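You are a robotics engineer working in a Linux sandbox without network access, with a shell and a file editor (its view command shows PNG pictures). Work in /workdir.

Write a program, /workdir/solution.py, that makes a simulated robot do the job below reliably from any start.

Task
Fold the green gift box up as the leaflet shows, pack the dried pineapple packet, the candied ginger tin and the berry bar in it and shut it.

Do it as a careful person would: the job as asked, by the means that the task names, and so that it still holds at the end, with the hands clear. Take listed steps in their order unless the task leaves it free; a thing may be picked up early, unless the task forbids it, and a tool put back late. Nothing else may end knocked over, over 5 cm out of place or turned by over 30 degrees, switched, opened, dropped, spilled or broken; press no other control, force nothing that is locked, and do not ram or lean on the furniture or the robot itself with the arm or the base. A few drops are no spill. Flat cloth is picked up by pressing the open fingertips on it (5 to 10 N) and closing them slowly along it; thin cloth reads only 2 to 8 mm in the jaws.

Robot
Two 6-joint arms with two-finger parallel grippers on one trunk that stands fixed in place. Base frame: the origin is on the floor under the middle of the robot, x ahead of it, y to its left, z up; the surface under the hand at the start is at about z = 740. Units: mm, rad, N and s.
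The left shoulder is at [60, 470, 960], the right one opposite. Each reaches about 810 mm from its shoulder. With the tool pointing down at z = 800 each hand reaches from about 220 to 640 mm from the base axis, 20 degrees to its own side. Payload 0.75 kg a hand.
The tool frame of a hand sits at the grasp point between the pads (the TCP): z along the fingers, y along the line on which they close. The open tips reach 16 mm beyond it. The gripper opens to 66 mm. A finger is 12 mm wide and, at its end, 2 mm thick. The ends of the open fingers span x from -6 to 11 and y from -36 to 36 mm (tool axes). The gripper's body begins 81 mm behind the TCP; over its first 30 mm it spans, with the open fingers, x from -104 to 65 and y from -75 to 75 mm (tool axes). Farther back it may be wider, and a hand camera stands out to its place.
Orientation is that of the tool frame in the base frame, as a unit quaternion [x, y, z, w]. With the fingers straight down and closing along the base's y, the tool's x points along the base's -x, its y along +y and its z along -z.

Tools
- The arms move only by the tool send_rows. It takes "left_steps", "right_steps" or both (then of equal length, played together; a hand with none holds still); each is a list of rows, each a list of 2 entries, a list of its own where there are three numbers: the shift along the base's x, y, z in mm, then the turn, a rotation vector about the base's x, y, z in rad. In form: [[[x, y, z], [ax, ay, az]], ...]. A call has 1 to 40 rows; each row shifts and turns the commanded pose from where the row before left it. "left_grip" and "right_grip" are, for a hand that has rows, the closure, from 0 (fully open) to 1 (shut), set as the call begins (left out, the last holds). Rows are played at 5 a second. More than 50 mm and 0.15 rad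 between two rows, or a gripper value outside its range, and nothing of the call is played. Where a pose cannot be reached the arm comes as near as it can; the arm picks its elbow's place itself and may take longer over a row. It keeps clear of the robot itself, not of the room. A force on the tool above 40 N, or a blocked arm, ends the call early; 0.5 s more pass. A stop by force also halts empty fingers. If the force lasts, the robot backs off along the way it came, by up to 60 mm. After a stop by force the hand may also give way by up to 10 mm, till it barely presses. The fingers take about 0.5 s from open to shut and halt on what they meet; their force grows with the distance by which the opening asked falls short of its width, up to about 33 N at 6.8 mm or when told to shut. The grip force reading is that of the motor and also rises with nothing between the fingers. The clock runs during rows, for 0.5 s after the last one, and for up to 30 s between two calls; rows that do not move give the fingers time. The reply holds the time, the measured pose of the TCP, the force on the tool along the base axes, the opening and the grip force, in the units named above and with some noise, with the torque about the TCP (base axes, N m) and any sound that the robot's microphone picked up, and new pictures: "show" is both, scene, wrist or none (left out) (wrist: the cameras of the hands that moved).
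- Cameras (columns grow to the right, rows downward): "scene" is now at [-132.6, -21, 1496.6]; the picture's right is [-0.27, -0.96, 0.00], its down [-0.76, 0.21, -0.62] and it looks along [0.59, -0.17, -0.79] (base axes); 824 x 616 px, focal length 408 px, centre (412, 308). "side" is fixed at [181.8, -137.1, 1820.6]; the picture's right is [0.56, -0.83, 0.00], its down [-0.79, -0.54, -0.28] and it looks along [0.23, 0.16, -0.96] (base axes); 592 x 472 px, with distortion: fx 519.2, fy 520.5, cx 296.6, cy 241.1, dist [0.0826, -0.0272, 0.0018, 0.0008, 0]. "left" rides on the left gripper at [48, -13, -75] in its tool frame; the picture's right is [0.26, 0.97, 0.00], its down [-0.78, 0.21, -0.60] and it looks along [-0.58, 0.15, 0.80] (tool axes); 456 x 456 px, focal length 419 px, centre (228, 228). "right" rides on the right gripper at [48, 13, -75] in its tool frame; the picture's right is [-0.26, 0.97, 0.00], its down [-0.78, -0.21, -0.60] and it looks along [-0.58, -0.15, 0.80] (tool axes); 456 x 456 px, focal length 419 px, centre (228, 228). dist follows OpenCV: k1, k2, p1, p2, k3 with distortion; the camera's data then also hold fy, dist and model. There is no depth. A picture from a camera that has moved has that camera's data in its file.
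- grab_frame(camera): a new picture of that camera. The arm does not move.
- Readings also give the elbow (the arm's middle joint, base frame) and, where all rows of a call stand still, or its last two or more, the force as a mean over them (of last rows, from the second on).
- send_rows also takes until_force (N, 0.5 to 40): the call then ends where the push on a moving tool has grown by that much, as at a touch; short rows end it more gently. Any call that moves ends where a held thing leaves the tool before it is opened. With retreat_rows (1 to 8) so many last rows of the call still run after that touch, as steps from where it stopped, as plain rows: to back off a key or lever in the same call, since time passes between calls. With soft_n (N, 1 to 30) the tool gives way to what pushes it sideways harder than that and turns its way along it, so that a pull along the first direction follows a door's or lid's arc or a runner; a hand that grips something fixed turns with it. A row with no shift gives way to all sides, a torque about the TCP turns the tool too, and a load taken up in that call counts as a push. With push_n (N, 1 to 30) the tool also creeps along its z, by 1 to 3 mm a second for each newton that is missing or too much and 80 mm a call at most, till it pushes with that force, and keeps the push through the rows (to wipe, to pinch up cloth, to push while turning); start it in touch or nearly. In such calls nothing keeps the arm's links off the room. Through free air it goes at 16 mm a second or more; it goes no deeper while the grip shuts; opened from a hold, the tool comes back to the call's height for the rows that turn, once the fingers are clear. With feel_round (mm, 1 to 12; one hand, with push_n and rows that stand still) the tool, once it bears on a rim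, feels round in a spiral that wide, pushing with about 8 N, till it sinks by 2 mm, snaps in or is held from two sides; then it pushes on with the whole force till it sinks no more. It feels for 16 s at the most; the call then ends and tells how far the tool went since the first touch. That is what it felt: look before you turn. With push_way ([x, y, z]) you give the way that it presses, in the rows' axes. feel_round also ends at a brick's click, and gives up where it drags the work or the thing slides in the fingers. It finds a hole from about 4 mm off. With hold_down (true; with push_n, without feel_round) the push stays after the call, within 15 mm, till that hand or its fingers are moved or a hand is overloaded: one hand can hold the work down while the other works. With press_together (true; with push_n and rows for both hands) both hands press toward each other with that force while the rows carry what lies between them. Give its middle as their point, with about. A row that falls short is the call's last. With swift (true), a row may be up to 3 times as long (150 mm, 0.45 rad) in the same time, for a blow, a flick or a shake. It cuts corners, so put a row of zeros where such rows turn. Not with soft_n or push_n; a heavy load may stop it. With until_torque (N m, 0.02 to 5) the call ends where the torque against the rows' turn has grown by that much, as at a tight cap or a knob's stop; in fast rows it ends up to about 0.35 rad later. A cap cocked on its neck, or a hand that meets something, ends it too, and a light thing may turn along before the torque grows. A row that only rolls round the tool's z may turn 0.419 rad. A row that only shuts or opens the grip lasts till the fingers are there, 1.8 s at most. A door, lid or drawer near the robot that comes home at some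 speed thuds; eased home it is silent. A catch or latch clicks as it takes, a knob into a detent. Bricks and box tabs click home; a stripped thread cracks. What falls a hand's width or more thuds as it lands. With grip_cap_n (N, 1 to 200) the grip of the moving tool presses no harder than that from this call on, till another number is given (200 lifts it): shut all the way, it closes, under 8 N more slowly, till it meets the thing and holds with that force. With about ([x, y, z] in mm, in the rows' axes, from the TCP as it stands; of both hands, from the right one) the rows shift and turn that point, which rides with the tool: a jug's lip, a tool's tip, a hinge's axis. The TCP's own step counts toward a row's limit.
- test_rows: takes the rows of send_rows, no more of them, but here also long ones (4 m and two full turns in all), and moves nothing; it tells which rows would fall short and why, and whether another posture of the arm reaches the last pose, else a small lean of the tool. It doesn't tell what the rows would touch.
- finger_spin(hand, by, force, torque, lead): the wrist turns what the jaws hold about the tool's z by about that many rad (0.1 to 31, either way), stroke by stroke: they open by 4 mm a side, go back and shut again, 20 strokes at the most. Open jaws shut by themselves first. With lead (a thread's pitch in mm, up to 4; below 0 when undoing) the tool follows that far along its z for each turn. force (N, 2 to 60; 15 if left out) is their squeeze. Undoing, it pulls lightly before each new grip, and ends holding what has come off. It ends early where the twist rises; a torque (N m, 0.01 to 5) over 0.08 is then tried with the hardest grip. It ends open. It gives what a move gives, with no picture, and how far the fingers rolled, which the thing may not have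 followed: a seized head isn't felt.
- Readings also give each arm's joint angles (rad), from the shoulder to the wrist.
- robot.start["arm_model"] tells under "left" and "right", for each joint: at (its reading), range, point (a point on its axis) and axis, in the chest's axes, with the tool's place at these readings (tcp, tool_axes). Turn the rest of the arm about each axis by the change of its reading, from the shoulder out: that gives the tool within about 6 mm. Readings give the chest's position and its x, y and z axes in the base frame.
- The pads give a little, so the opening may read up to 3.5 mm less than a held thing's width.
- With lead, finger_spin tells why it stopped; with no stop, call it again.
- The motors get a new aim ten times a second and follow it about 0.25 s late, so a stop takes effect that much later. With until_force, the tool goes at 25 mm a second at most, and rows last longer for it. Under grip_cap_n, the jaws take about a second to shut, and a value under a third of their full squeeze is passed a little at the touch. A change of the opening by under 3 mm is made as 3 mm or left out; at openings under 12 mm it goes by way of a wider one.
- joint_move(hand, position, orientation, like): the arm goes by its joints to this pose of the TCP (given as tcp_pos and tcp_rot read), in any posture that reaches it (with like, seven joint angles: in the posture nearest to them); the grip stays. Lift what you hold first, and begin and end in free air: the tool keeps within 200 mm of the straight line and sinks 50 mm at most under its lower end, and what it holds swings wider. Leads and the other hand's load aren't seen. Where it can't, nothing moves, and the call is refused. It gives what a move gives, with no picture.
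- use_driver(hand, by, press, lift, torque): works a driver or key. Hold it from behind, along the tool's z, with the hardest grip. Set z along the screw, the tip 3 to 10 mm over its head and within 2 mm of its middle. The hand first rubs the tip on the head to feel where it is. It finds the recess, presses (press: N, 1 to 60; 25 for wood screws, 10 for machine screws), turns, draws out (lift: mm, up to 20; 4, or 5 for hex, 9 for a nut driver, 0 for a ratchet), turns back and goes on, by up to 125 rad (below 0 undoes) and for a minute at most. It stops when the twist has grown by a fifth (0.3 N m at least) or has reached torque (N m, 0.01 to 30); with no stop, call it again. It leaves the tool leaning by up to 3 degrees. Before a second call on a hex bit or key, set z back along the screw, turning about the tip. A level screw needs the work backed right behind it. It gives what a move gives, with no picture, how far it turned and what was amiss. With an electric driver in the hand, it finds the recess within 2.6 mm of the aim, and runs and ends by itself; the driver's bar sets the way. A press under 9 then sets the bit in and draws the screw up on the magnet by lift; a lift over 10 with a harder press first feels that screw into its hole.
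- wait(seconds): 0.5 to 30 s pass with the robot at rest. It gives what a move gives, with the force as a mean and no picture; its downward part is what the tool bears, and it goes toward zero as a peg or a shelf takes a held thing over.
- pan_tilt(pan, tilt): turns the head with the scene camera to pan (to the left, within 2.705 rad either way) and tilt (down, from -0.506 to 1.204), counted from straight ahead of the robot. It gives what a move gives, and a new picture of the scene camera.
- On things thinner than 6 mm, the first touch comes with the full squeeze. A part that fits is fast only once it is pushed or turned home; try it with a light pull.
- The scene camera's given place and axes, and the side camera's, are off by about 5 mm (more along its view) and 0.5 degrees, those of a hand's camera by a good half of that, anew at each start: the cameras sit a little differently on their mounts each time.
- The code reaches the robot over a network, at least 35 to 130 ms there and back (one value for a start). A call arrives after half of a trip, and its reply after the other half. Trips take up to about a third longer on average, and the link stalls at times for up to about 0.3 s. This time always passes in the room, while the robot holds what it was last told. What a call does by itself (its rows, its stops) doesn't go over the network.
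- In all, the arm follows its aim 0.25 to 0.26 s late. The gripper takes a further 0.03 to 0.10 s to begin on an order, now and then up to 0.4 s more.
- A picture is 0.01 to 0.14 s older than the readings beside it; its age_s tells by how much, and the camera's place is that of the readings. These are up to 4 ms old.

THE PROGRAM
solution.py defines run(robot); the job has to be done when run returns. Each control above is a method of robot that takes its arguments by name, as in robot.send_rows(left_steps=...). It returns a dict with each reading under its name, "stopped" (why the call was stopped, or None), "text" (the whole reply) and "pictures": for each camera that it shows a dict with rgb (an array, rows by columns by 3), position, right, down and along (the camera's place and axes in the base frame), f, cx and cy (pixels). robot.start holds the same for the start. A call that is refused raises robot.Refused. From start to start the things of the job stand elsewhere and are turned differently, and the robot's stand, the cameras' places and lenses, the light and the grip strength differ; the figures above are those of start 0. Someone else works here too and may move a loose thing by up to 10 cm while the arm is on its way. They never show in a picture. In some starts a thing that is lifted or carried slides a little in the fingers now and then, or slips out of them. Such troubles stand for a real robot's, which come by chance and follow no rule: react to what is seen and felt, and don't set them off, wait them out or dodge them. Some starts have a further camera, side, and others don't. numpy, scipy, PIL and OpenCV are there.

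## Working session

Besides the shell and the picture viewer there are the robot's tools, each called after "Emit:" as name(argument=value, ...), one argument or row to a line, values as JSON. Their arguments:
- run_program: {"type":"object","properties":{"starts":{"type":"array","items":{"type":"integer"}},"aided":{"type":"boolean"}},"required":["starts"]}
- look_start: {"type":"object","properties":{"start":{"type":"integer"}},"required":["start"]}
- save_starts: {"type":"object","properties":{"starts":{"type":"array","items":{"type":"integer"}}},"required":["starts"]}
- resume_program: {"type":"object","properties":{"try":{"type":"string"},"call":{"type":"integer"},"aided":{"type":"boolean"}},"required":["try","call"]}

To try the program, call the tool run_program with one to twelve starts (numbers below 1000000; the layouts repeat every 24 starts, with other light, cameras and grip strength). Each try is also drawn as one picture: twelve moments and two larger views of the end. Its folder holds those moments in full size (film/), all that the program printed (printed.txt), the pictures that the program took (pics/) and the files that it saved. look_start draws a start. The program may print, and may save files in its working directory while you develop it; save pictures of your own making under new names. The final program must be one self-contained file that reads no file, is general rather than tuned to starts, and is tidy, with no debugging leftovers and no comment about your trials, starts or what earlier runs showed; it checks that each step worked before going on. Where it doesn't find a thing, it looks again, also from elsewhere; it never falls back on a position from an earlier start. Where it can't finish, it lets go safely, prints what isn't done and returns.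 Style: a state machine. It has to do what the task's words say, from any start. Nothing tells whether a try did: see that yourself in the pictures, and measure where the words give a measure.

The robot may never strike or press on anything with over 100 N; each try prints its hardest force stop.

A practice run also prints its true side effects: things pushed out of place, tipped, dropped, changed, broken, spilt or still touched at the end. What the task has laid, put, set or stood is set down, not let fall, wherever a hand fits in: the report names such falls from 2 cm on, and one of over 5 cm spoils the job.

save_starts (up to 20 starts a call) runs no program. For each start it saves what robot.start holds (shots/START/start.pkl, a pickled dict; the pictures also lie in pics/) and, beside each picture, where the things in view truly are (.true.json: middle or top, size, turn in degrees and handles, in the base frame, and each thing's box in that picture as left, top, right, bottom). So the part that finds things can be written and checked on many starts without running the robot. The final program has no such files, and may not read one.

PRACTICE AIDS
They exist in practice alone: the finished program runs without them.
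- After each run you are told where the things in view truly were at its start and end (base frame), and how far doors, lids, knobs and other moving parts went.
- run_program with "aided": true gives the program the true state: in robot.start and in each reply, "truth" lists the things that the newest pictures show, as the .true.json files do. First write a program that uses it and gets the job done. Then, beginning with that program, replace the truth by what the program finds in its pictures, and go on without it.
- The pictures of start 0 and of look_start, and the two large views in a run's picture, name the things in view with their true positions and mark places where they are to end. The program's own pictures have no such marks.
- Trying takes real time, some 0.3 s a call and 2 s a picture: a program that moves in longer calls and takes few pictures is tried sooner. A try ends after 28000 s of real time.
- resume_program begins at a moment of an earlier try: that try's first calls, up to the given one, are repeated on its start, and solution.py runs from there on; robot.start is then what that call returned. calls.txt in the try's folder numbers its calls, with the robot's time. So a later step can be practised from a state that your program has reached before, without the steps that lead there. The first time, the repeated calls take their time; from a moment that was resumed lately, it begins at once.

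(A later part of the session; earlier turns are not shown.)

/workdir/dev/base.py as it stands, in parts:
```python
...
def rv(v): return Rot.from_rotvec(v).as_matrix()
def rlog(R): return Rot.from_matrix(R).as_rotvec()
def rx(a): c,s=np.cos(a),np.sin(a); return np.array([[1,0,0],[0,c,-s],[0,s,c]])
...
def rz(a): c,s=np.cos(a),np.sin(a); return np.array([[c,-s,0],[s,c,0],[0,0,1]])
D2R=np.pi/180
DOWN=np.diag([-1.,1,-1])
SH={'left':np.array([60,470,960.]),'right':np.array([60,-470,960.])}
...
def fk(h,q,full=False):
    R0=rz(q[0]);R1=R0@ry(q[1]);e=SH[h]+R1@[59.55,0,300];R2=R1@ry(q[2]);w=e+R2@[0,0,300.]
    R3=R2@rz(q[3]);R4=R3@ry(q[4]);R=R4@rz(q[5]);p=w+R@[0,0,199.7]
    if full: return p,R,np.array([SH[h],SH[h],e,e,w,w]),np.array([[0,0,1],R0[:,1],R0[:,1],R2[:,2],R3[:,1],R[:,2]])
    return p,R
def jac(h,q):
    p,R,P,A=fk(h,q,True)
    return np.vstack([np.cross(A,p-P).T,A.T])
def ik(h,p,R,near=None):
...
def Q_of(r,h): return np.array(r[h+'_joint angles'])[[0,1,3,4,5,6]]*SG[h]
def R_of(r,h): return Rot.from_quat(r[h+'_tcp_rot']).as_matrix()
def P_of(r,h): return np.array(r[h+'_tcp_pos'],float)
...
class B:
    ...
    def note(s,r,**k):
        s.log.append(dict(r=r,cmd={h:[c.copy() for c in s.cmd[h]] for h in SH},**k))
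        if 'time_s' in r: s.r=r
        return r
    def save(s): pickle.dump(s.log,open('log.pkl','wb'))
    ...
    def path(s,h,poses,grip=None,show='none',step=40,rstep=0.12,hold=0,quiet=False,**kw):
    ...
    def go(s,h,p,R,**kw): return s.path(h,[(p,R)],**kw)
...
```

```bash
cd /workdir; cat > an5.py <<'E'
import sys; sys.path.insert(0,'dev')
from flat import *
F=pickle.load(open('v/fits.pkl','rb'))
def grav(h,q):
    p,R,P,A=fk(h,q,True)
    cs=[(1,0.8,(P[1]+P[2])/2+ (P[2]-P[1])*0.2),(2,0.73,P[2]+(P[4]-P[2])*.6),(4,0.115,P[4]+R[:,2]*40),(5,0.65,P[4]+R[:,2]*120-R[:,0]*20)]
    t=np.zeros(6)
    for j,m,c in cs:
        for i in range(j+1): t[i]+=np.cross(c-P[i],[0,0,-9.81*m])@A[i]/1000
    return t
names={'base':(12,15),'tilt':(15,17),'len':(17,20),'scale':(20,26),'back':(26,32),'sin':(32,44),'grav':(44,49)}
for run in sorted({o['run'] for o in F}):
  for h in SH:
    G=[o for o in F if o['run']==run and o['h']==h and o['sd'].max()<1.5]
    ct=np.mean([o['Rt'].T@(o['c']-o['p']) for o in G],0);Rc=Rot.from_matrix([o['Rt'].T@o['R'] for o in G]).mean().as_matrix()
    print(run,h,len(G),ct)
    e0=np.median([ik(h,*o['cmd'])-o['q'] for o in G],0)
    for o in G: o['g']=grav(h,o['q']);o['qq']=ik(h,o['p'],o['Rt']);o['s']=np.tanh((ik(h,*o['cmd'])-o['q']-e0)*57.3/.3)
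    qm=np.mean([o['qq'] for o in G],0);gm=np.mean([o['g'] for o in G],0)
    def model(x,o):
        q=o['qq'];q=q+(x[:6]+x[20:26]*(q-qm)+x[26:32]*o['s']+x[32:38]*np.sin(2*q)+x[38:44]*np.cos(2*q)+np.r_[0,x[44:49]]*(o['g']-gm))/57.3
        p,R,P,A=fk(h,q,True);p=p+x[17]*(P[2]-P[1])/306+x[18]*A[3]+x[19]*A[1]
        T=rv(np.r_[x[15:17],0]/57.3/4);p=SH[h]+T@(p-SH[h])+x[12:15];R=T@R
        Rw=R@Rc@rv(x[9:12]/57.3);cw=p+R@(ct+x[6:9])
        return np.r_[(cw+Rw@[0,0,200])-(o['cw']+o['Rw']@[0,0,200]),rlog(Rw@o['Rw'].T)*57.3*2]
    for use in ([],['base'],['tilt'],['len'],['scale'],['back'],['sin'],['grav'],['base','tilt','len']):
        idx=np.concatenate([np.arange(12)]+[np.arange(*names[u]) for u in use])
        def f(y):
            x=np.zeros(49);x[idx]=y
            return np.r_[np.concatenate([model(x,o) for o in G]),y*.1]
        s=least_squares(f,np.zeros(len(idx)),loss='soft_l1')
        r=s.fun[:-len(idx)].reshape(-1,6);print('  ',use,'rms %.2f %.2f'%(np.sqrt((r[:,:3]**2).mean()),np.sqrt((r[:,3:]**2).mean())),np.round(s.x[6:],1).tolist())
E
python3 an5.py; python3 - <<'E'
import pickle,numpy as np,cv2
ims=[]
for h in ('left','right'):
  for i in (0,3,7,12):
    d=pickle.load(open(f'/workdir/shots/{i}/start.pkl','rb'));p=d['pictures'][h]
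    im=cv2.convertScaleAbs(p['rgb'][60:300,:,::-1],alpha=1.8);cv2.putText(im,f"{i} {h} f={p['f']} {d[h+'_finger_gap']}",(120,20),0,.5,(255,0,0),1);ims.append(im)
cv2.imwrite('/workdir/v/a.png',np.hstack([np.vstack(ims[:4]),np.vstack(ims[4:])]))
E
```

```text
005_start3 left 19 [ 48.46 -13.36 -75.61]
   [] rms 0.51 0.37 [3.6, 0.7, -2.9, 0.2, 1.2, -1.6]
   ['base'] rms 0.38 0.33 [4.8, 0.4, -3.7, 0.1, 1.1, -1.6, 1.8, -2.3, -0.7]
   ['tilt'] rms 0.37 0.23 [3.4, 0.1, -2.5, 0.1, 1.2, -1.2, -0.1, 2.7]
   ['len'] rms 0.44 0.30 [4.2, 0.4, -2.7, 0.1, 1.1, -1.6, 0.4, 1.6, 1.3]
   ['scale'] rms 0.41 0.35 [4.2, 0.4, -3.7, 0.2, 1.1, -1.6, -0.2, -0.1, 0.1, -0.1, -0.1, 0.0]
   ['back'] rms 0.46 0.36 [3.7, 0.9, -3.1, 0.2, 1.2, -1.7, -0.0, -0.0, 0.1, -0.0, -0.0, -0.1]
   ['sin'] rms 0.38 0.35 [4.4, 0.4, -3.9, 0.2, 1.1, -1.6, -0.1, -0.3, -0.0, -0.0, 0.0, -0.0, -0.2, -0.1, -0.1, -0.0, 0.1, -0.0]
   ['grav'] rms 0.45 0.34 [3.8, 0.6, -2.8, 0.2, 1.1, -1.6, -0.0, -0.2, 0.0, 0.4, 2.1]
   ['base', 'tilt', 'len'] rms 0.14 0.12 [4.6, -0.1, -3.3, -0.1, 1.2, -1.2, 2.2, -3.2, -0.1, 1.4, 3.8, -0.9, -0.2, -0.4]
005_start3 right 19 [ 47.68  12.54 -74.83]
   [] rms 0.24 0.21 [-0.7, 2.7, 1.1, -0.5, -0.3, 0.5]
   ['base'] rms 0.16 0.16 [-0.5, 2.2, 0.7, -0.4, -0.4, 0.6, -2.3, 1.7, -0.6]
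   ['tilt'] rms 0.24 0.17 [-0.7, 2.6, 1.3, -0.5, -0.3, 0.6, -1.3, 0.6]
   ['len'] rms 0.24 0.17 [-0.6, 2.6, 0.9, -0.4, -0.3, 0.5, -0.2, -0.1, 1.4]
   ['scale'] rms 0.23 0.20 [-0.8, 2.7, 1.2, -0.4, -0.3, 0.5, 0.0, -0.0, -0.1, -0.1, -0.1, 0.0]
   ['back'] rms 0.24 0.21 [-0.7, 2.7, 1.1, -0.4, -0.3, 0.6, 0.0, 0.0, 0.0, -0.0, -0.0, -0.0]
   ['sin'] rms 0.24 0.19 [-0.8, 2.7, 1.2, -0.4, -0.3, 0.6, -0.1, -0.0, 0.0, -0.1, -0.0, 0.0, -0.0, -0.0, -0.0, 0.0, 0.1, -0.0]
   ['grav'] rms 0.23 0.20 [-0.8, 2.7, 1.5, -0.4, -0.3, 0.5, 0.0, 0.0, 0.3, 0.2, 0.5]
   ['base', 'tilt', 'len'] rms 0.15 0.12 [-0.4, 2.2, 0.8, -0.5, -0.4, 0.7, -1.8, 2.2, -0.5, -1.1, 0.5, -0.2, -0.4, -0.1]
005_start7 left 21 [ 48.36 -12.53 -75.83]
   [] rms 0.66 0.45 [7.1, -1.0, -5.3, -0.4, -0.1, -0.1]
   ['base'] rms 0.26 0.17 [4.9, -1.0, -3.6, -0.1, -0.0, 0.0, -2.2, 5.1, 0.4]
   ['tilt'] rms 0.61 0.46 [7.1, -1.1, -4.7, -0.5, -0.1, 0.0, 1.6, 2.2]
   ['len'] rms 0.38 0.19 [5.7, -1.0, -5.4, -0.1, -0.0, -0.0, -1.8, -2.7, 0.2]
   ['scale'] rms 0.41 0.42 [6.2, -0.7, -3.6, -0.3, -0.0, -0.2, 0.1, -0.0, -0.3, -0.2, 0.0, 0.1]
   ['back'] rms 0.65 0.42 [7.4, -0.8, -5.2, -0.3, -0.0, -0.2, 0.1, 0.0, 0.0, -0.0, 0.1, 0.0]
   ['sin'] rms 0.35 0.43 [6.1, -0.6, -3.6, -0.2, -0.0, -0.2, -0.1, 0.6, -0.1, -0.1, 0.0, 0.0, 0.0, 0.1, 0.4, -0.0, 0.0, 0.0]
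   ['grav'] rms 0.52 0.42 [6.5, -0.7, -4.1, -0.3, 0.0, -0.1, 0.1, 0.1, 0.5, -0.6, -0.7]
   ['base', 'tilt', 'len'] rms 0.20 0.12 [5.0, -1.2, -4.0, -0.1, 0.0, 0.2, -2.2, 4.2, -0.5, -1.1, 0.5, -0.0, -0.6, -0.8]
005_start7 right 18 [ 48.44  12.31 -74.8 ]
   [] rms 0.58 0.26 [-0.1, -0.9, 0.4, -0.0, 0.4, -0.7]
   ['base'] rms 0.19 0.14 [0.1, 0.4, 0.8, -0.1, 0.6, -0.9, 5.3, -4.0, 1.0]
   ['tilt'] rms 0.46 0.28 [-0.1, -0.9, -0.2, 0.2, 0.4, -0.8, 3.1, -3.7]
   ['len'] rms 0.45 0.16 [-0.3, -0.7, 1.6, -0.1, 0.4, -0.7, 1.6, 0.6, -3.5]
   ['scale'] rms 0.42 0.26 [0.7, -0.8, -0.8, -0.1, 0.4, -0.7, -0.5, -0.1, 0.0, 0.4, 0.1, -0.1]
   ['back'] rms 0.53 0.27 [-0.2, -0.9, 0.6, 0.0, 0.4, -0.8, -0.1, 0.0, -0.0, -0.1, -0.0, -0.1]
   ['sin'] rms 0.40 0.27 [0.7, -0.8, -0.8, -0.1, 0.4, -0.7, 0.0, -0.1, -0.0, 0.4, -0.1, -0.0, 0.2, -0.0, -0.0, 0.4, 0.0, -0.0]
   ['grav'] rms 0.49 0.28 [0.1, -0.9, -0.2, 0.0, 0.4, -0.7, -0.0, -0.1, -0.8, 0.0, 0.9]
   ['base', 'tilt', 'len'] rms 0.17 0.10 [-0.0, 0.4, 0.3, -0.0, 0.6, -0.9, 4.8, -3.9, 0.4, 1.4, -1.5, -0.1, 0.0, -0.2]
```

View /workdir/v/a.png

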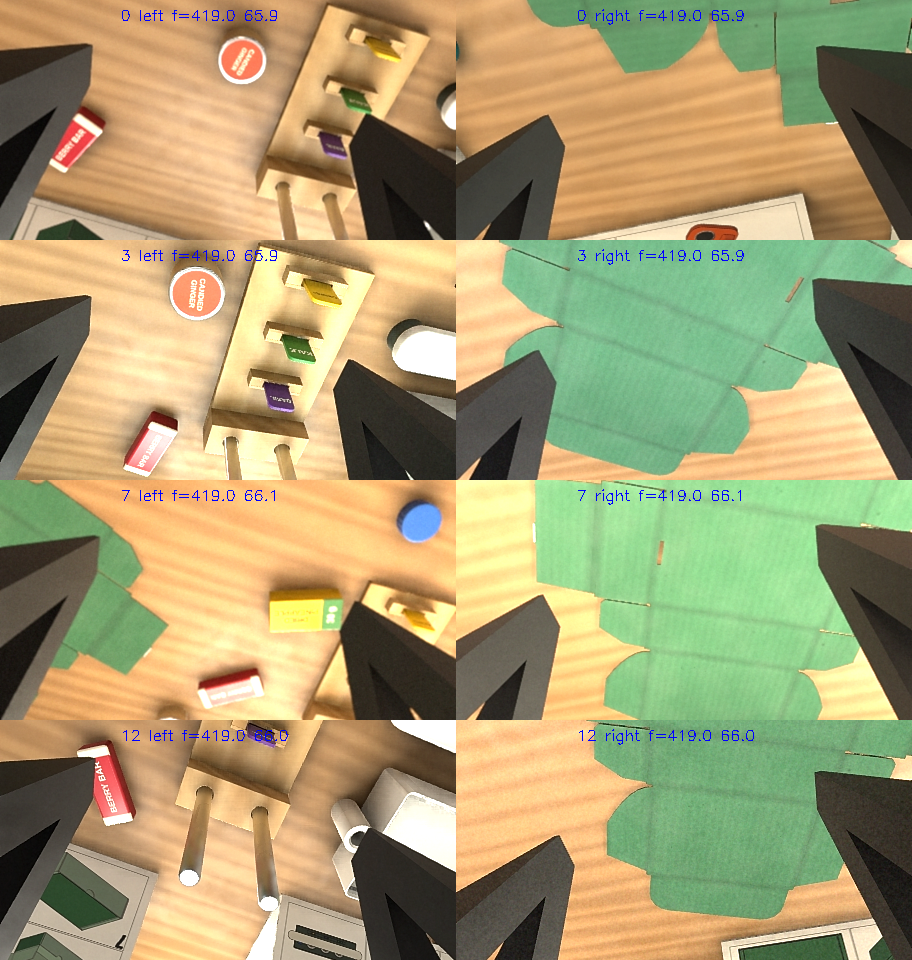

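```bash
cd /workdir; cat dev/base.py > solution.py; cat >> solution.py <<'E'
def run(robot):
    import sys; sys.stdout=open('out.txt','w')
    b=B(robot);rng=np.random.default_rng(2)
    for h,sg in (('left',1),('right',-1)):
        p=np.array([330,380.*sg,1000]);b.go(h,p,DOWN)
        b.cmd[h]=[p,DOWN];r=b.note(robot.joint_move(hand=h,position=list(p),orientation=[0,1,0,0]),h=h);print(r['text'])
    for h,sg in (('left',1),('right',-1)):
        for p,R in [([400,200*sg,880],DOWN),([420,-20*sg,850],rx(-.5*sg)@DOWN),([300,100*sg,860],rz(-sg)@DOWN)]:
            b.go(h,p,R,grip=0,hold=1);q=ik(h,p,R);s=rng.choice([-1,1],6);q0=q.copy()
            for i in range(28):
                s=np.where(rng.random(6)<.1,-s,s);s=np.where(abs(q-q0)>.03,-np.sign(q-q0),s)
                q=q+s*D2R*rng.choice([.3,.6,1.])
                b.go(h,*fk(h,q),quiet=True);b.log[-1]['id']=1
        b.go(h,[330,380.*sg,1000],DOWN)
    # fingers in own camera
    for h,sg in (('left',1),('right',-1)):
        b.go(h,[400,-100,900],DOWN)
        for g in (0,.2,.4,.6,.8,1):
            b.go(h,[400,-100,900],DOWN,grip=g,hold=4,show='wrist');b.log[-1]['fing']=1
        b.go(h,[330,380.*sg,1000],DOWN,grip=0)
    b.save();sys.stdout.flush()
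E

```

```text
(no output)
```

Emit:
run_program(
  starts=[7],
)

```text
start 7: the program ran to its end; ended at 188 s after 196 calls; force stops 0; side effects: none; picture: runs/006_start7/film.png
truly, at the start (base frame, mm): green gift box middle [427.0, -108.0, 741.0], turned -114.0 degrees; dried pineapple packet middle [396.0, 219.0, 753.0], turned -162.0 degrees; green gift box inside top [430.0, -109.0, 742.0], turned -114.0 degrees; candied ginger tin middle [598.0, 116.0, 753.0], turned -96.0 degrees; berry bar middle [522.0, 173.0, 750.0], turned -147.0 degrees; green gift box right front ear middle [316.0, -174.0, 741.0], turned to -0.0 degrees (shut 90.0, open 0.0); green gift box front wall middle [358.0, -77.0, 741.0], turned to 0.0 degrees (shut 90.0, open 0.0); green gift box right outer wall middle [382.0, -209.0, 741.0], turned to -0.0 degrees (shut 90.0, open 0.0); green gift box right wall top middle [371.0, -234.0, 741.0], turned to -0.0 degrees (shut 90.0, open 0.0); green gift box right inner wall middle [360.0, -258.0, 741.0], turned to -0.0 degrees (shut 90.0, open 0.0); green gift box right back ear middle [452.0, -234.0, 741.0], turned to 0.0 degrees (shut 90.0, open 0.0); green gift box back wall middle [496.0, -139.0, 741.0], turned to -0.0 degrees (shut 90.0, open 0.0); green gift box left front ear middle [401.0, 19.0, 741.0], turned to -0.0 degrees (shut 90.0, open 0.0); green gift box left outer wall middle [472.0, -6.0, 741.0], turned to -0.0 degrees (shut 90.0, open 0.0); green gift box left wall top middle [483.0, 19.0, 741.0], turned to -0.0 degrees (shut 90.0, open 0.0); green gift box right lid wing middle [527.0, -257.0, 741.0], turned to 0.0 degrees (shut 90.0, open 0.0)
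truly, at the end (base frame, mm): green gift box middle [427.0, -108.0, 741.0], turned -114.0 degrees; dried pineapple packet middle [396.0, 219.0, 753.0], turned -162.0 degrees; green gift box inside top [430.0, -109.0, 742.0], turned -114.0 degrees; candied ginger tin middle [598.0, 116.0, 753.0], turned -96.0 degrees; berry bar middle [522.0, 173.0, 750.0], turned -147.0 degrees; level float middle [275.0, 365.0, 781.0], turned -90.0 degrees; chard marker middle [365.0, 325.0, 775.0], turned -90.0 degrees; vent cap middle [420.0, -475.0, 750.0], turned -90.0 degrees; green gift box right inner wall middle [360.0, -258.0, 741.0], turned to -0.0 degrees (shut 90.0, open 0.0); kale marker middle [415.0, 325.0, 775.0], turned -90.0 degrees; green gift box right wall top middle [371.0, -234.0, 741.0], turned to -0.0 degrees (shut 90.0, open 0.0); lamp post middle [531.0, 352.0, 835.0], turned -90.0 degrees; grow lamp middle [400.0, 600.0, 754.0], turned -90.0 degrees; garden deck middle [295.0, 600.0, 751.0], turned -90.0 degrees; green gift box right outer wall middle [382.0, -209.0, 741.0], turned to -0.0 degrees (shut 90.0, open 0.0); basil marker middle [465.0, 325.0, 775.0], turned -90.0 degrees
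truly, parts that move: green gift box right front ear turns from 90 (shut) to 0 (open) degrees: -0 at the start, -0 to -0 on the way, -0 at the end; green gift box front wall turns from 90 (shut) to 0 (open) degrees: 0 at the start, 0 to 0 on the way, 0 at the end; green gift box right outer wall turns from 90 (shut) to 0 (open) degrees: -0 at the start, -0 to -0 on the way, -0 at the end; green gift box right wall top turns from 90 (shut) to 0 (open) degrees: -0 at the start, -0 to -0 on the way, -0 at the end; green gift box right inner wall turns from 90 (shut) to 0 (open) degrees: -0 at the start, -0 to -0 on the way, -0 at the end; green gift box right back ear turns from 90 (shut) to 0 (open) degrees: 0 at the start, 0 to 0 on the way, 0 at the end; green gift box back wall turns from 90 (shut) to 0 (open) degrees: -0 at the start, -0 to -0 on the way, -0 at the end; green gift box left front ear turns from 90 (shut) to 0 (open) degrees: -0 at the start, -0 to -0 on the way, -0 at the end
```

```bash
cd /workdir; D=$(ls -d runs/* | tail -1); echo $D; cat > an6.py <<'E'
import sys; sys.path.insert(0,'dev')
from base import *
L=pickle.load(open(sys.argv[1]+'/log.pkl','rb'))
W=1500;im=np.full((1200,W,3),255,np.uint8)
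for a,h in enumerate(SH):
    E=[e for e in L if e.get('h')==h and e.get('id')]
    qc=np.degrees([ik(h,*e['cmd'][h]) for e in E]);qm=np.degrees([Q_of(e['r'],h) for e in E])
    for j in range(6):
        y0=100+200*j
        for k in range(len(E)):
            x=int(a*750+10+k*8.6);m=qc[k//28*28:k//28*28+28,j].mean()
            cv2.circle(im,(x,int(y0-35*(qc[k,j]-m))),2,(255,0,0),-1);cv2.circle(im,(x,int(y0-35*(qm[k,j]-m))),2,(0,0,255),-1)
        for blk in range(3):
            sl=slice(blk*28+1,blk*28+28);d=np.diff(qm[:,j],prepend=0)[sl];e=(qc-qm)[sl,j]
            print(h,j,blk,'pos %.2f±%.2f neg %.2f±%.2f'%(e[d>.15].mean(),e[d>.15].std(),e[d<-.15].mean(),e[d<-.15].std()),end=' | ')
        print()
cv2.imwrite('v/a.png',im)
E
python3 an6.py $D 2>/dev/null; head -24 $D/out.txt
```

```text
runs/006_start7
left 0 0 pos 0.05±0.08 neg -0.16±0.11 | left 0 1 pos 0.05±0.10 neg -0.10±0.09 | left 0 2 pos 0.13±0.07 neg -0.02±0.10 | 
left 1 0 pos -0.13±0.09 neg -1.72±0.07 | left 1 1 pos -0.36±0.16 neg -2.15±0.25 | left 1 2 pos -0.11±0.14 neg -1.68±0.13 | 
left 2 0 pos -0.11±0.14 neg -0.83±0.18 | left 2 1 pos -0.15±0.28 neg -0.77±0.27 | left 2 2 pos -0.26±0.18 neg -1.05±0.09 | 
left 3 0 pos 0.21±0.13 neg -0.14±0.11 | left 3 1 pos 0.16±0.11 neg -0.31±0.21 | left 3 2 pos 0.18±0.09 neg -0.19±0.14 | 
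left 4 0 pos 0.08±0.25 neg -0.18±0.22 | left 4 1 pos 0.08±0.20 neg -0.24±0.25 | left 4 2 pos 0.32±0.25 neg -0.16±0.07 | 
left 5 0 pos 0.04±0.15 neg -0.34±0.16 | left 5 1 pos 0.17±0.21 neg -0.10±0.25 | left 5 2 pos 0.08±0.25 neg -0.11±0.16 | 
right 0 0 pos 0.14±0.08 neg -0.11±0.09 | right 0 1 pos 0.13±0.09 neg 0.01±0.11 | right 0 2 pos 0.16±0.11 neg -0.11±0.11 | 
right 1 0 pos -0.42±0.15 neg -1.79±0.21 | right 1 1 pos -0.31±0.18 neg -2.33±0.15 | right 1 2 pos -0.20±0.14 neg -1.77±0.18 | 
right 2 0 pos 0.02±0.12 neg -0.62±0.19 | right 2 1 pos -0.08±0.19 neg -1.03±0.37 | right 2 2 pos -0.02±0.24 neg -0.83±0.18 | 
right 3 0 pos 0.11±0.20 neg -0.13±0.10 | right 3 1 pos 0.13±0.12 neg 0.02±0.17 | right 3 2 pos 0.17±0.13 neg -0.05±0.13 | 
right 4 0 pos 0.09±0.20 neg -0.25±0.17 | right 4 1 pos 0.17±0.25 neg -0.23±0.14 | right 4 2 pos 0.27±0.16 neg -0.20±0.21 | 
right 5 0 pos 0.29±0.08 neg -0.12±0.18 | right 5 1 pos 0.11±0.25 neg 0.06±0.21 | right 5 2 pos 0.21±0.16 neg -0.09±0.17 | 
left go [ 330.  380. 1000.] err [-1.1 -1.6  1.9] [-0.11  0.57  0.11] None [3.1, -0.9, 0.8] 66.1 2.2 
time_s: 3.0
left_tcp_pos: [328.9, 379.4, 999.8]
left_tcp_rot: [0.0, 1.0, 0.0, -0.003]
left_ft_force: [0.2, -0.9, 2.3]
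left_torque: [-0.01, 0.12, -0.02]
left_finger_gap: 66.1
left_finger_force: 0.0
left_joint angles: [0.323, -0.22, 0.0, 2.012, 0.003, 1.356, 0.321]
left_elbow: [52.9, 472.0, 1266.0]
right_tcp_pos: [323.5, -140.7, 1019.6]
right_tcp_rot: [-0.003, 1.0, -0.006, -0.004]
right_ft_force: [-0.3, -0.2, -0.5]
right_torque: [0.01, 0.04, -0.03]
right_finger_gap: 66.1
right_finger_force: 0.0
right_joint angles: [0.897, 0.225, 0.0, 1.41, -0.002, 1.518, 0.892]
right_elbow: [138.2, -372.0, 1238.9]
chest position: [0.1, 0.1, 959.9]
chest axes: [[1.0, 0.0, 0.0], [0.0, 1.0, 0.0], [0.0, 0.0, 1.0]]
head pan, tilt: [0.307, 1.023]
right go [ 330. -380. 1000.] err [1.4 1.1 2. ] [0.11 0.46 0.  ] None [2.3, -0.7, 1.0] 66.1 5.0 
time_s: 5.7
left_tcp_pos: [328.7, 379.4, 999.3]
```

View /workdir/v/a.png

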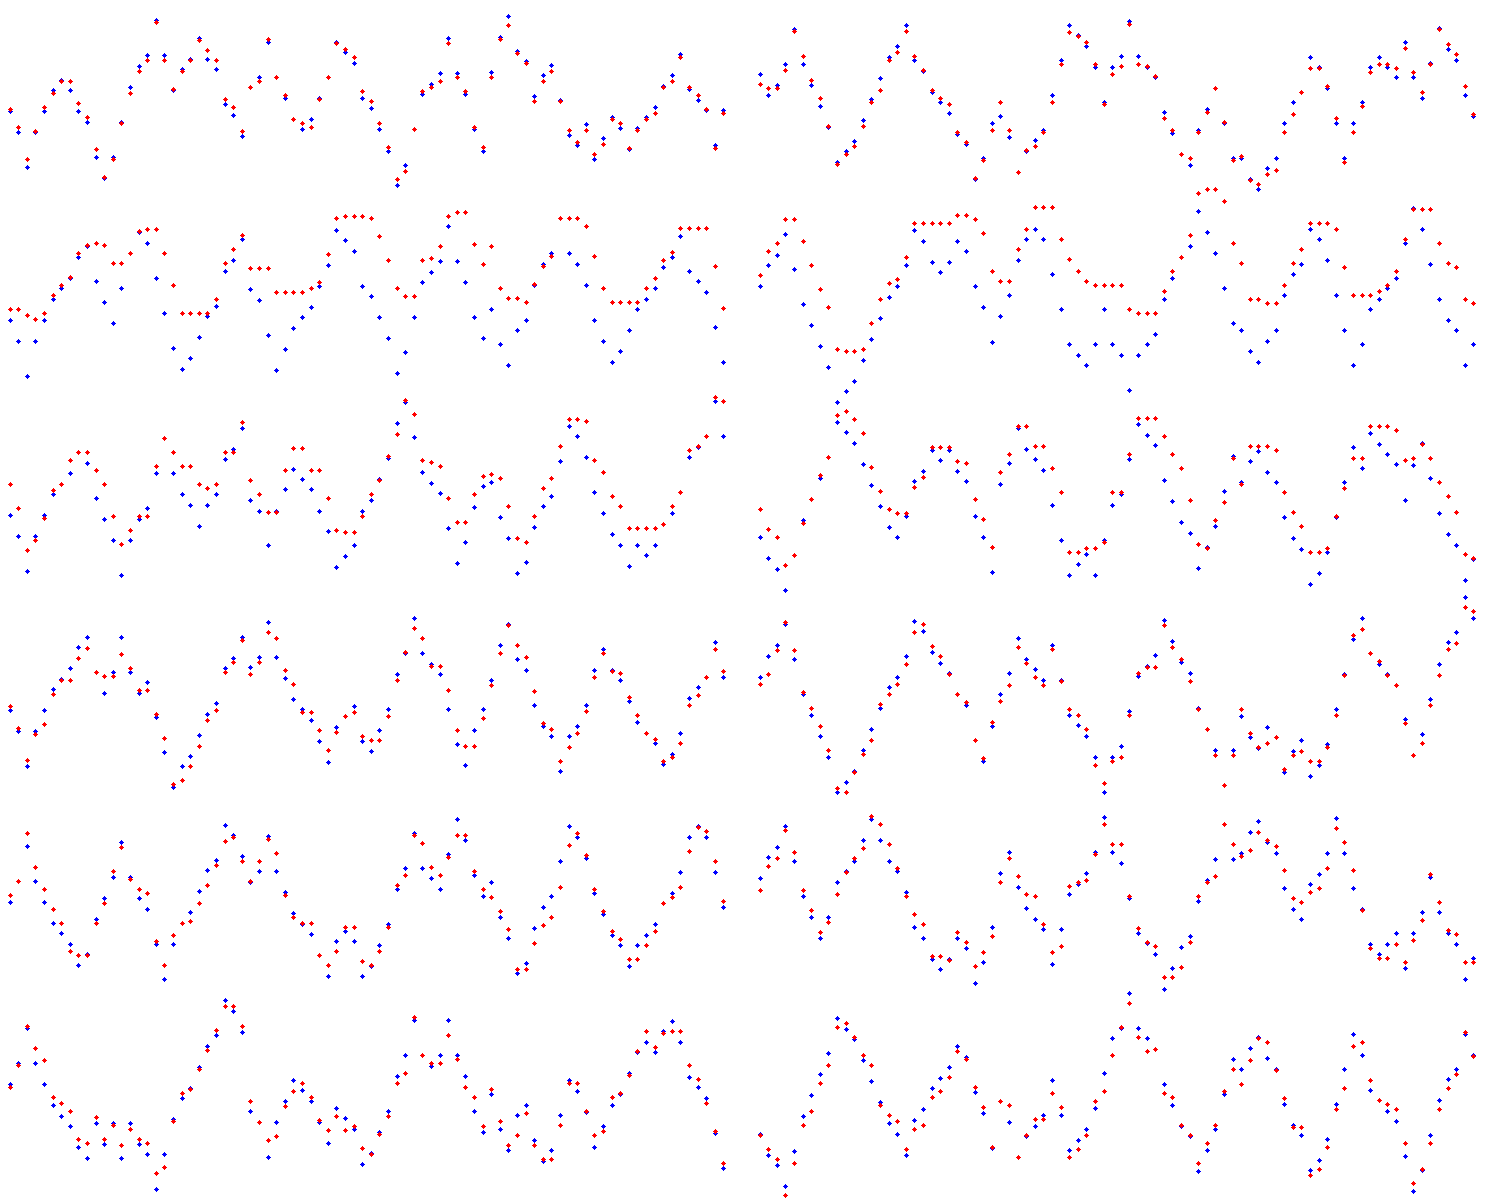

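```bash
cd /workdir; python3 - <<'E'
import sys; sys.path.insert(0,'dev')
from base import *
L=pickle.load(open('runs/006_start7/log.pkl','rb'))
ims=[]
for e in L:
    if e.get('fing'):
        h=e['h'];p=e['r']['pictures'][h];im=cv2.convertScaleAbs(p['rgb'][60:260,:,::-1],alpha=1.8)
        cv2.putText(im,f"{h} {e['r'][h+'_finger_gap']}",(150,20),0,.5,(255,0,0),1);ims.append(im)
cv2.imwrite('v/a.png',np.hstack([np.vstack(ims[:6]),np.vstack(ims[6:])]))
E
```

```text
(no output)
```

View /workdir/v/a.png

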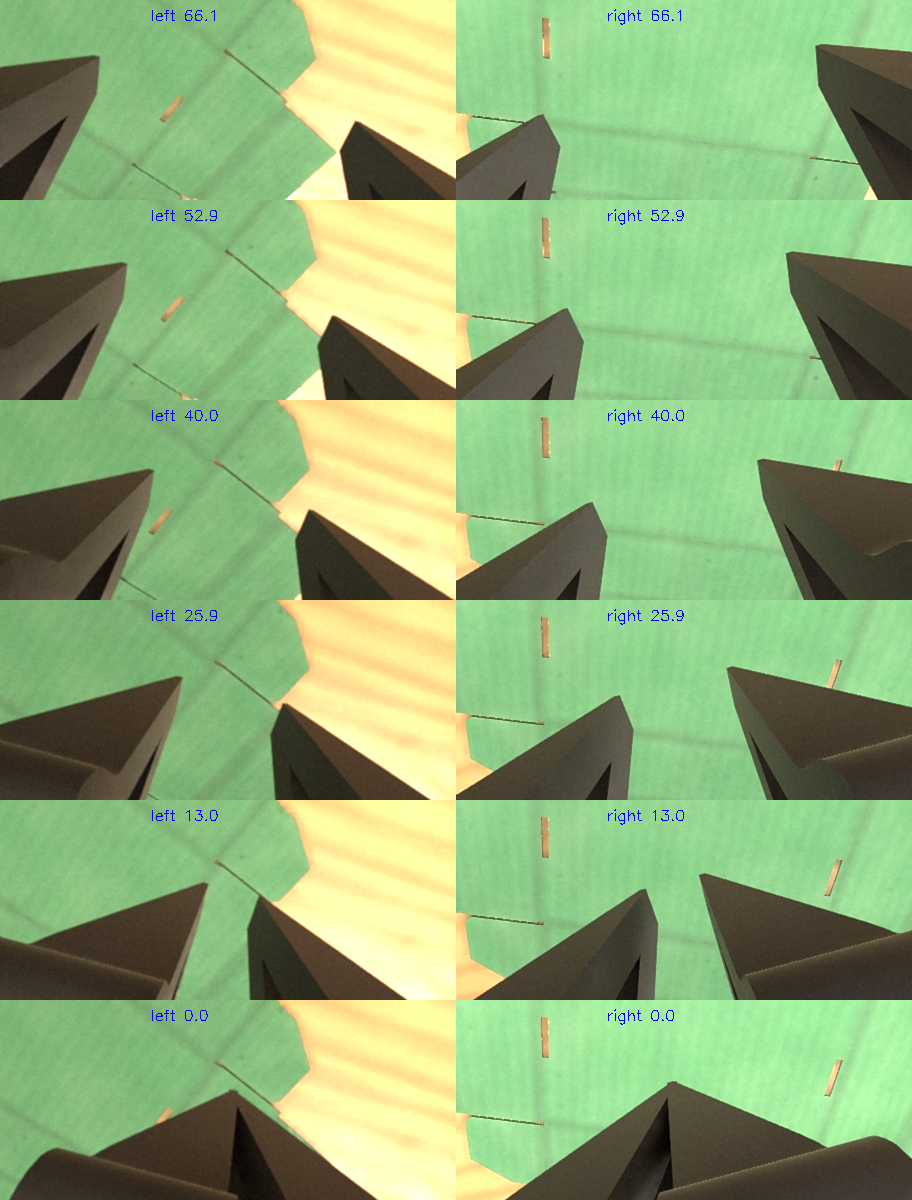

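```bash
cd /workdir; cat > an7.py <<'E'
import sys; sys.path.insert(0,'dev')
from flat import *
F=pickle.load(open('v/fits.pkl','rb'))
L=pickle.load(open('runs/006_start7/log.pkl','rb'))
cam={}
for h in SH:
    G=[o for o in F if o['run']=='005_start7' and o['h']==h and o['sd'].max()<1.5]
    ct=np.mean([o['Rt'].T@(o['c']-o['p']) for o in G],0);Rc=Rot.from_matrix([o['Rt'].T@o['R'] for o in G]).mean().as_matrix()
    def model(x,o):
        p,R=fk(h,ik(h,o['p'],o['Rt'])+x[:6]/57.3)
        T=rv(np.r_[x[15:17],0]/57.3/4);p=SH[h]+T@(p-SH[h])+x[12:15];R=T@R
        Rw=R@Rc@rv(x[9:12]/57.3);cw=p+R@(ct+x[6:9])
        return np.r_[(cw+Rw@[0,0,200])-(o['cw']+o['Rw']@[0,0,200]),rlog(Rw@o['Rw'].T)*57.3*2]
    s=least_squares(lambda x:np.r_[np.concatenate([model(x,o) for o in G]),x*.05],np.zeros(17),loss='soft_l1');x=s.x
    cam[h]=(ct+x[6:9],Rc@rv(x[9:12]/57.3));print(h,x)
obs=[]
for e in L:
    if e.get('fing') and e['r'][e['h']+'_finger_gap']>20:
        h=e['h'];f=cv2.GaussianBlur(e['r']['pictures'][h]['rgb'][...,1].astype(np.float32),(0,0),.6)
        m=(f<88).astype(np.uint8);m=cv2.morphologyEx(m,cv2.MORPH_OPEN,np.ones((3,3)))
        cs,_=cv2.findContours(m,cv2.RETR_EXTERNAL,cv2.CHAIN_APPROX_NONE);cs=sorted(cs,key=cv2.contourArea)[-2:];cs.sort(key=lambda c:c[:,0,0].mean())
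        for side,c in zip((-1,1),cs):
            P=c[:,0].astype(float);P=P[(P.min(1)>2)&(P.max(1)<453)];tip=P[P[:,1].argmin()];P=P[np.linalg.norm(P-tip,axis=1)<(100 if e['r'][h+'_finger_gap']<45 else 160)]
            gx=cv2.Sobel(f,-1,1,0,ksize=5);gy=cv2.Sobel(f,-1,0,1,ksize=5);I=P.astype(int)
            N=np.c_[gx[I[:,1],I[:,0]],gy[I[:,1],I[:,0]]];N/=np.linalg.norm(N,axis=1)[:,None]
            ts=np.arange(-3,3.01,.25);S=P[:,None]+N[:,None]*ts[None,:,None];v=map_coordinates(f,[S[...,1],S[...,0]],order=1);mid=(v[:,0]+v[:,-1])/2
            k=np.argmax(v>mid[:,None],1).clip(1);i=np.arange(len(P));t=ts[k-1]+.25*(v[i,k-1]-mid)/(v[i,k-1]-v[i,k]+1e-9)
            obs.append((h,e['r'][h+'_finger_gap'],side,P+N*t[:,None]+.5))
def verts(g,gap,side):
    zt,xa,xb,yi,yo,Xa,Xb,Yi,Yo=g[:9]
    V=[(x,y,zt) for x in (xa,xb) for y in (yi,yo)]+[(x,y,-40) for x in (Xa,Xb) for y in (Yi,Yo)]
    V=np.array(V);V[:,1]=(V[:,1]+gap/2)*side;return V
def res(g):
    out=[]
    for h,gap,side,P in obs:
        c,R=cam[h];k=9+(h=='right')*4;V=verts(g,gap,side)@rz(g[k]/57.3).T+g[k+1:k+4];C=(V-c)@R;uv=C[:,:2]/C[:,2:]*419+228
        from scipy.spatial import ConvexHull
        E=ConvexHull(uv).equations;out.append((P@E[:,:2].T+E[:,2]).max(1))
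    return np.r_[np.concatenate(out),g[10:13]*5,g[14:17]*5]
s=least_squares(res,np.r_[16,-3,9,0,2,-22,28,3,18,np.zeros(8)],loss='soft_l1',f_scale=.5)
print(s.x,np.median(abs(s.fun)),np.sqrt(np.diag(np.linalg.inv(s.jac.T@s.jac)))*.3)
E
python3 an7.py
```

```text
left [ 1.13  0.16 -0.33 -3.73 -0.7   0.15  4.91 -1.18 -3.65 -0.12  0.04  0.17 -3.01  4.74  0.08 -1.29  0.23]
right [-1.44  0.21  0.46  4.72  0.71 -0.74 -0.03  0.39  0.32 -0.02  0.56 -0.93  4.87 -4.15  0.4   1.43 -1.5 ]
[ 15.49   8.56   8.56 -18.32  -1.89  -8.69  19.19  -4.01  16.96  -5.76   3.5  -10.29  -8.13  20.63  10.29  10.47  -4.45] 10.494483186089724 [16.    9.71  9.72  0.2   0.16 10.01 10.74  4.13  5.47  0.06  9.66  0.98 15.99  0.05  9.09  3.42 15.99]
```

```bash
cd /workdir; sed -i 's/out.append((P@E\[:,:2\].T+E\[:,2\]).max(1))/out.append((P@E[:,:2].T+E[:,2]).max(1))/; s/obs.append((h,e\[.r.\]\[h+._finger_gap.\],side,P+N\*t\[:,None\]+.5))/obs.append((h,e["r"][h+"_finger_gap"],side,(P+N*t[:,None]+.5)[(abs(t)<2)\&(v[:,-1]-v[:,0]>30)]));print(h,side,tip,len(P),len(obs[-1][3]),f[int(tip[1])+15,int(tip[0])],np.median(f))/' an7.py; sed -i 's/m=(f<88)/m=(f<72)/' an7.py; python3 an7.py
```

```text
left [ 1.13  0.16 -0.33 -3.73 -0.7   0.15  4.91 -1.18 -3.65 -0.12  0.04  0.17 -3.01  4.74  0.08 -1.29  0.23]
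right [-1.44  0.21  0.46  4.72  0.71 -0.74 -0.03  0.39  0.32 -0.02  0.56 -0.93  4.87 -4.15  0.4   1.43 -1.5 ]
left -1 [ 92. 115.] 244 244 48.615868 105.39873
left 1 [355. 182.] 301 301 29.47317 105.39873
left -1 [120. 122.] 273 273 53.48324 105.59486
left 1 [332. 176.] 305 305 29.491465 105.59486
left -1 [145. 129.] 201 201 56.140244 100.545815
left 1 [309. 170.] 184 184 28.439808 100.545815
left -1 [175. 136.] 199 192 59.710964 97.66971
left 1 [282. 164.] 184 184 26.404665 97.66971
right -1 [ 82. 175.] 304 299 49.948772 117.19849
right 1 [362. 105.] 242 242 39.934723 117.19849
right -1 [107. 169.] 321 316 52.086292 114.13103
right 1 [334. 112.] 273 273 44.63488 114.13103
right -1 [132. 163.] 190 190 52.411102 109.37857
right 1 [306. 119.] 199 199 49.41765 109.37857
right -1 [159. 156.] 188 188 47.113033 103.066345
right 1 [274. 127.] 196 196 65.03225 103.066345
[ 16.36  -2.23   7.86   0.1    1.74 -20.68  19.09   5.19  26.8    0.64   0.1   -0.04  -0.15  -1.42  -0.1   -0.1    0.15] 0.1548747232524761 [0.11 0.07 0.07 0.01 0.02 0.1  0.08 0.03 0.09 0.01 0.07 0.01 0.1  0.01 0.07 0.01 0.1 ]
```

```bash
cd /workdir; cat > an8.py <<'E'
import sys; sys.path.insert(0,'dev')
from base import *
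def grav(h,q):
    p,R,P,A=fk(h,q,True)
    cs=[(1,0.8,(P[1]+P[2])/2+ (P[2]-P[1])*0.2),(2,0.73,P[2]+(P[4]-P[2])*.6),(4,0.115,P[4]+R[:,2]*40),(5,0.65,P[4]+R[:,2]*120-R[:,0]*20)]
    t=np.zeros(6)
    for j,m,c in cs:
        for i in range(j+1): t[i]+=np.cross(c-P[i],[0,0,-9.81*m])@A[i]/1000
    return t
L=pickle.load(open('runs/006_start7/log.pkl','rb'))
for h in SH:
    E=[e for e in L if e.get('h')==h and e.get('id')]
    qc=np.array([ik(h,*e['cmd'][h]) for e in E]);qm=np.array([ik(h,P_of(e['r'],h),R_of(e['r'],h)) for e in E])
    tau=np.array([jac(h,q).T@np.r_[np.array(e['r'][h+'_ft_force'])/1000,e['r'][h+'_torque']] for e,q in zip(E,qm)])
    g=np.array([grav(h,q) for q in qm])
    for j in range(6):
        A=np.c_[(qc-qm)[:,j],g[:,j],np.ones(len(g))];x=np.linalg.lstsq(A,tau[:,j],rcond=None)[0]
        print(h,j,x,'res %.3f of %.3f'%((A@x-tau[:,j]).std(),tau[:,j].std()),'g',g[[10,40,70],j])
E
python3 an8.py
```

```text
left 0 [-29.98   0.    -0.02] res 0.270 of 0.281 g [0. 0. 0.]
left 1 [-25.23   0.02  -0.44] res 0.430 of 0.545 g [6.67 8.92 6.85]
left 2 [-80.81   0.38  -2.  ] res 0.553 of 0.811 g [3.13 3.65 3.23]
left 3 [-5.72  0.01  0.  ] res 0.080 of 0.084 g [-0.08  0.16 -0.01]
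left 4 [-6.05  0.57 -0.14] res 0.533 of 0.537 g [0.06 0.3  0.15]
left 5 [ 0.02 -0.05 -0.  ] res 0.023 of 0.023 g [ 0.   -0.06  0.  ]
right 0 [-7.3  0.  -0. ] res 0.312 of 0.313 g [0. 0. 0.]
right 1 [-14.21  -0.09   0.52] res 0.464 of 0.500 g [6.42 8.8  6.77]
right 2 [-105.21   -0.69    1.44] res 0.559 of 0.949 g [3.17 3.68 3.14]
right 3 [-6.29 -0.    0.01] res 0.104 of 0.106 g [ 0.1  -0.15 -0.01]
right 4 [-8.42 -0.5   0.04] res 0.611 of 0.615 g [0.06 0.31 0.11]
right 5 [-1.2   0.05 -0.  ] res 0.028 of 0.028 g [-0.01  0.06  0.  ]
```

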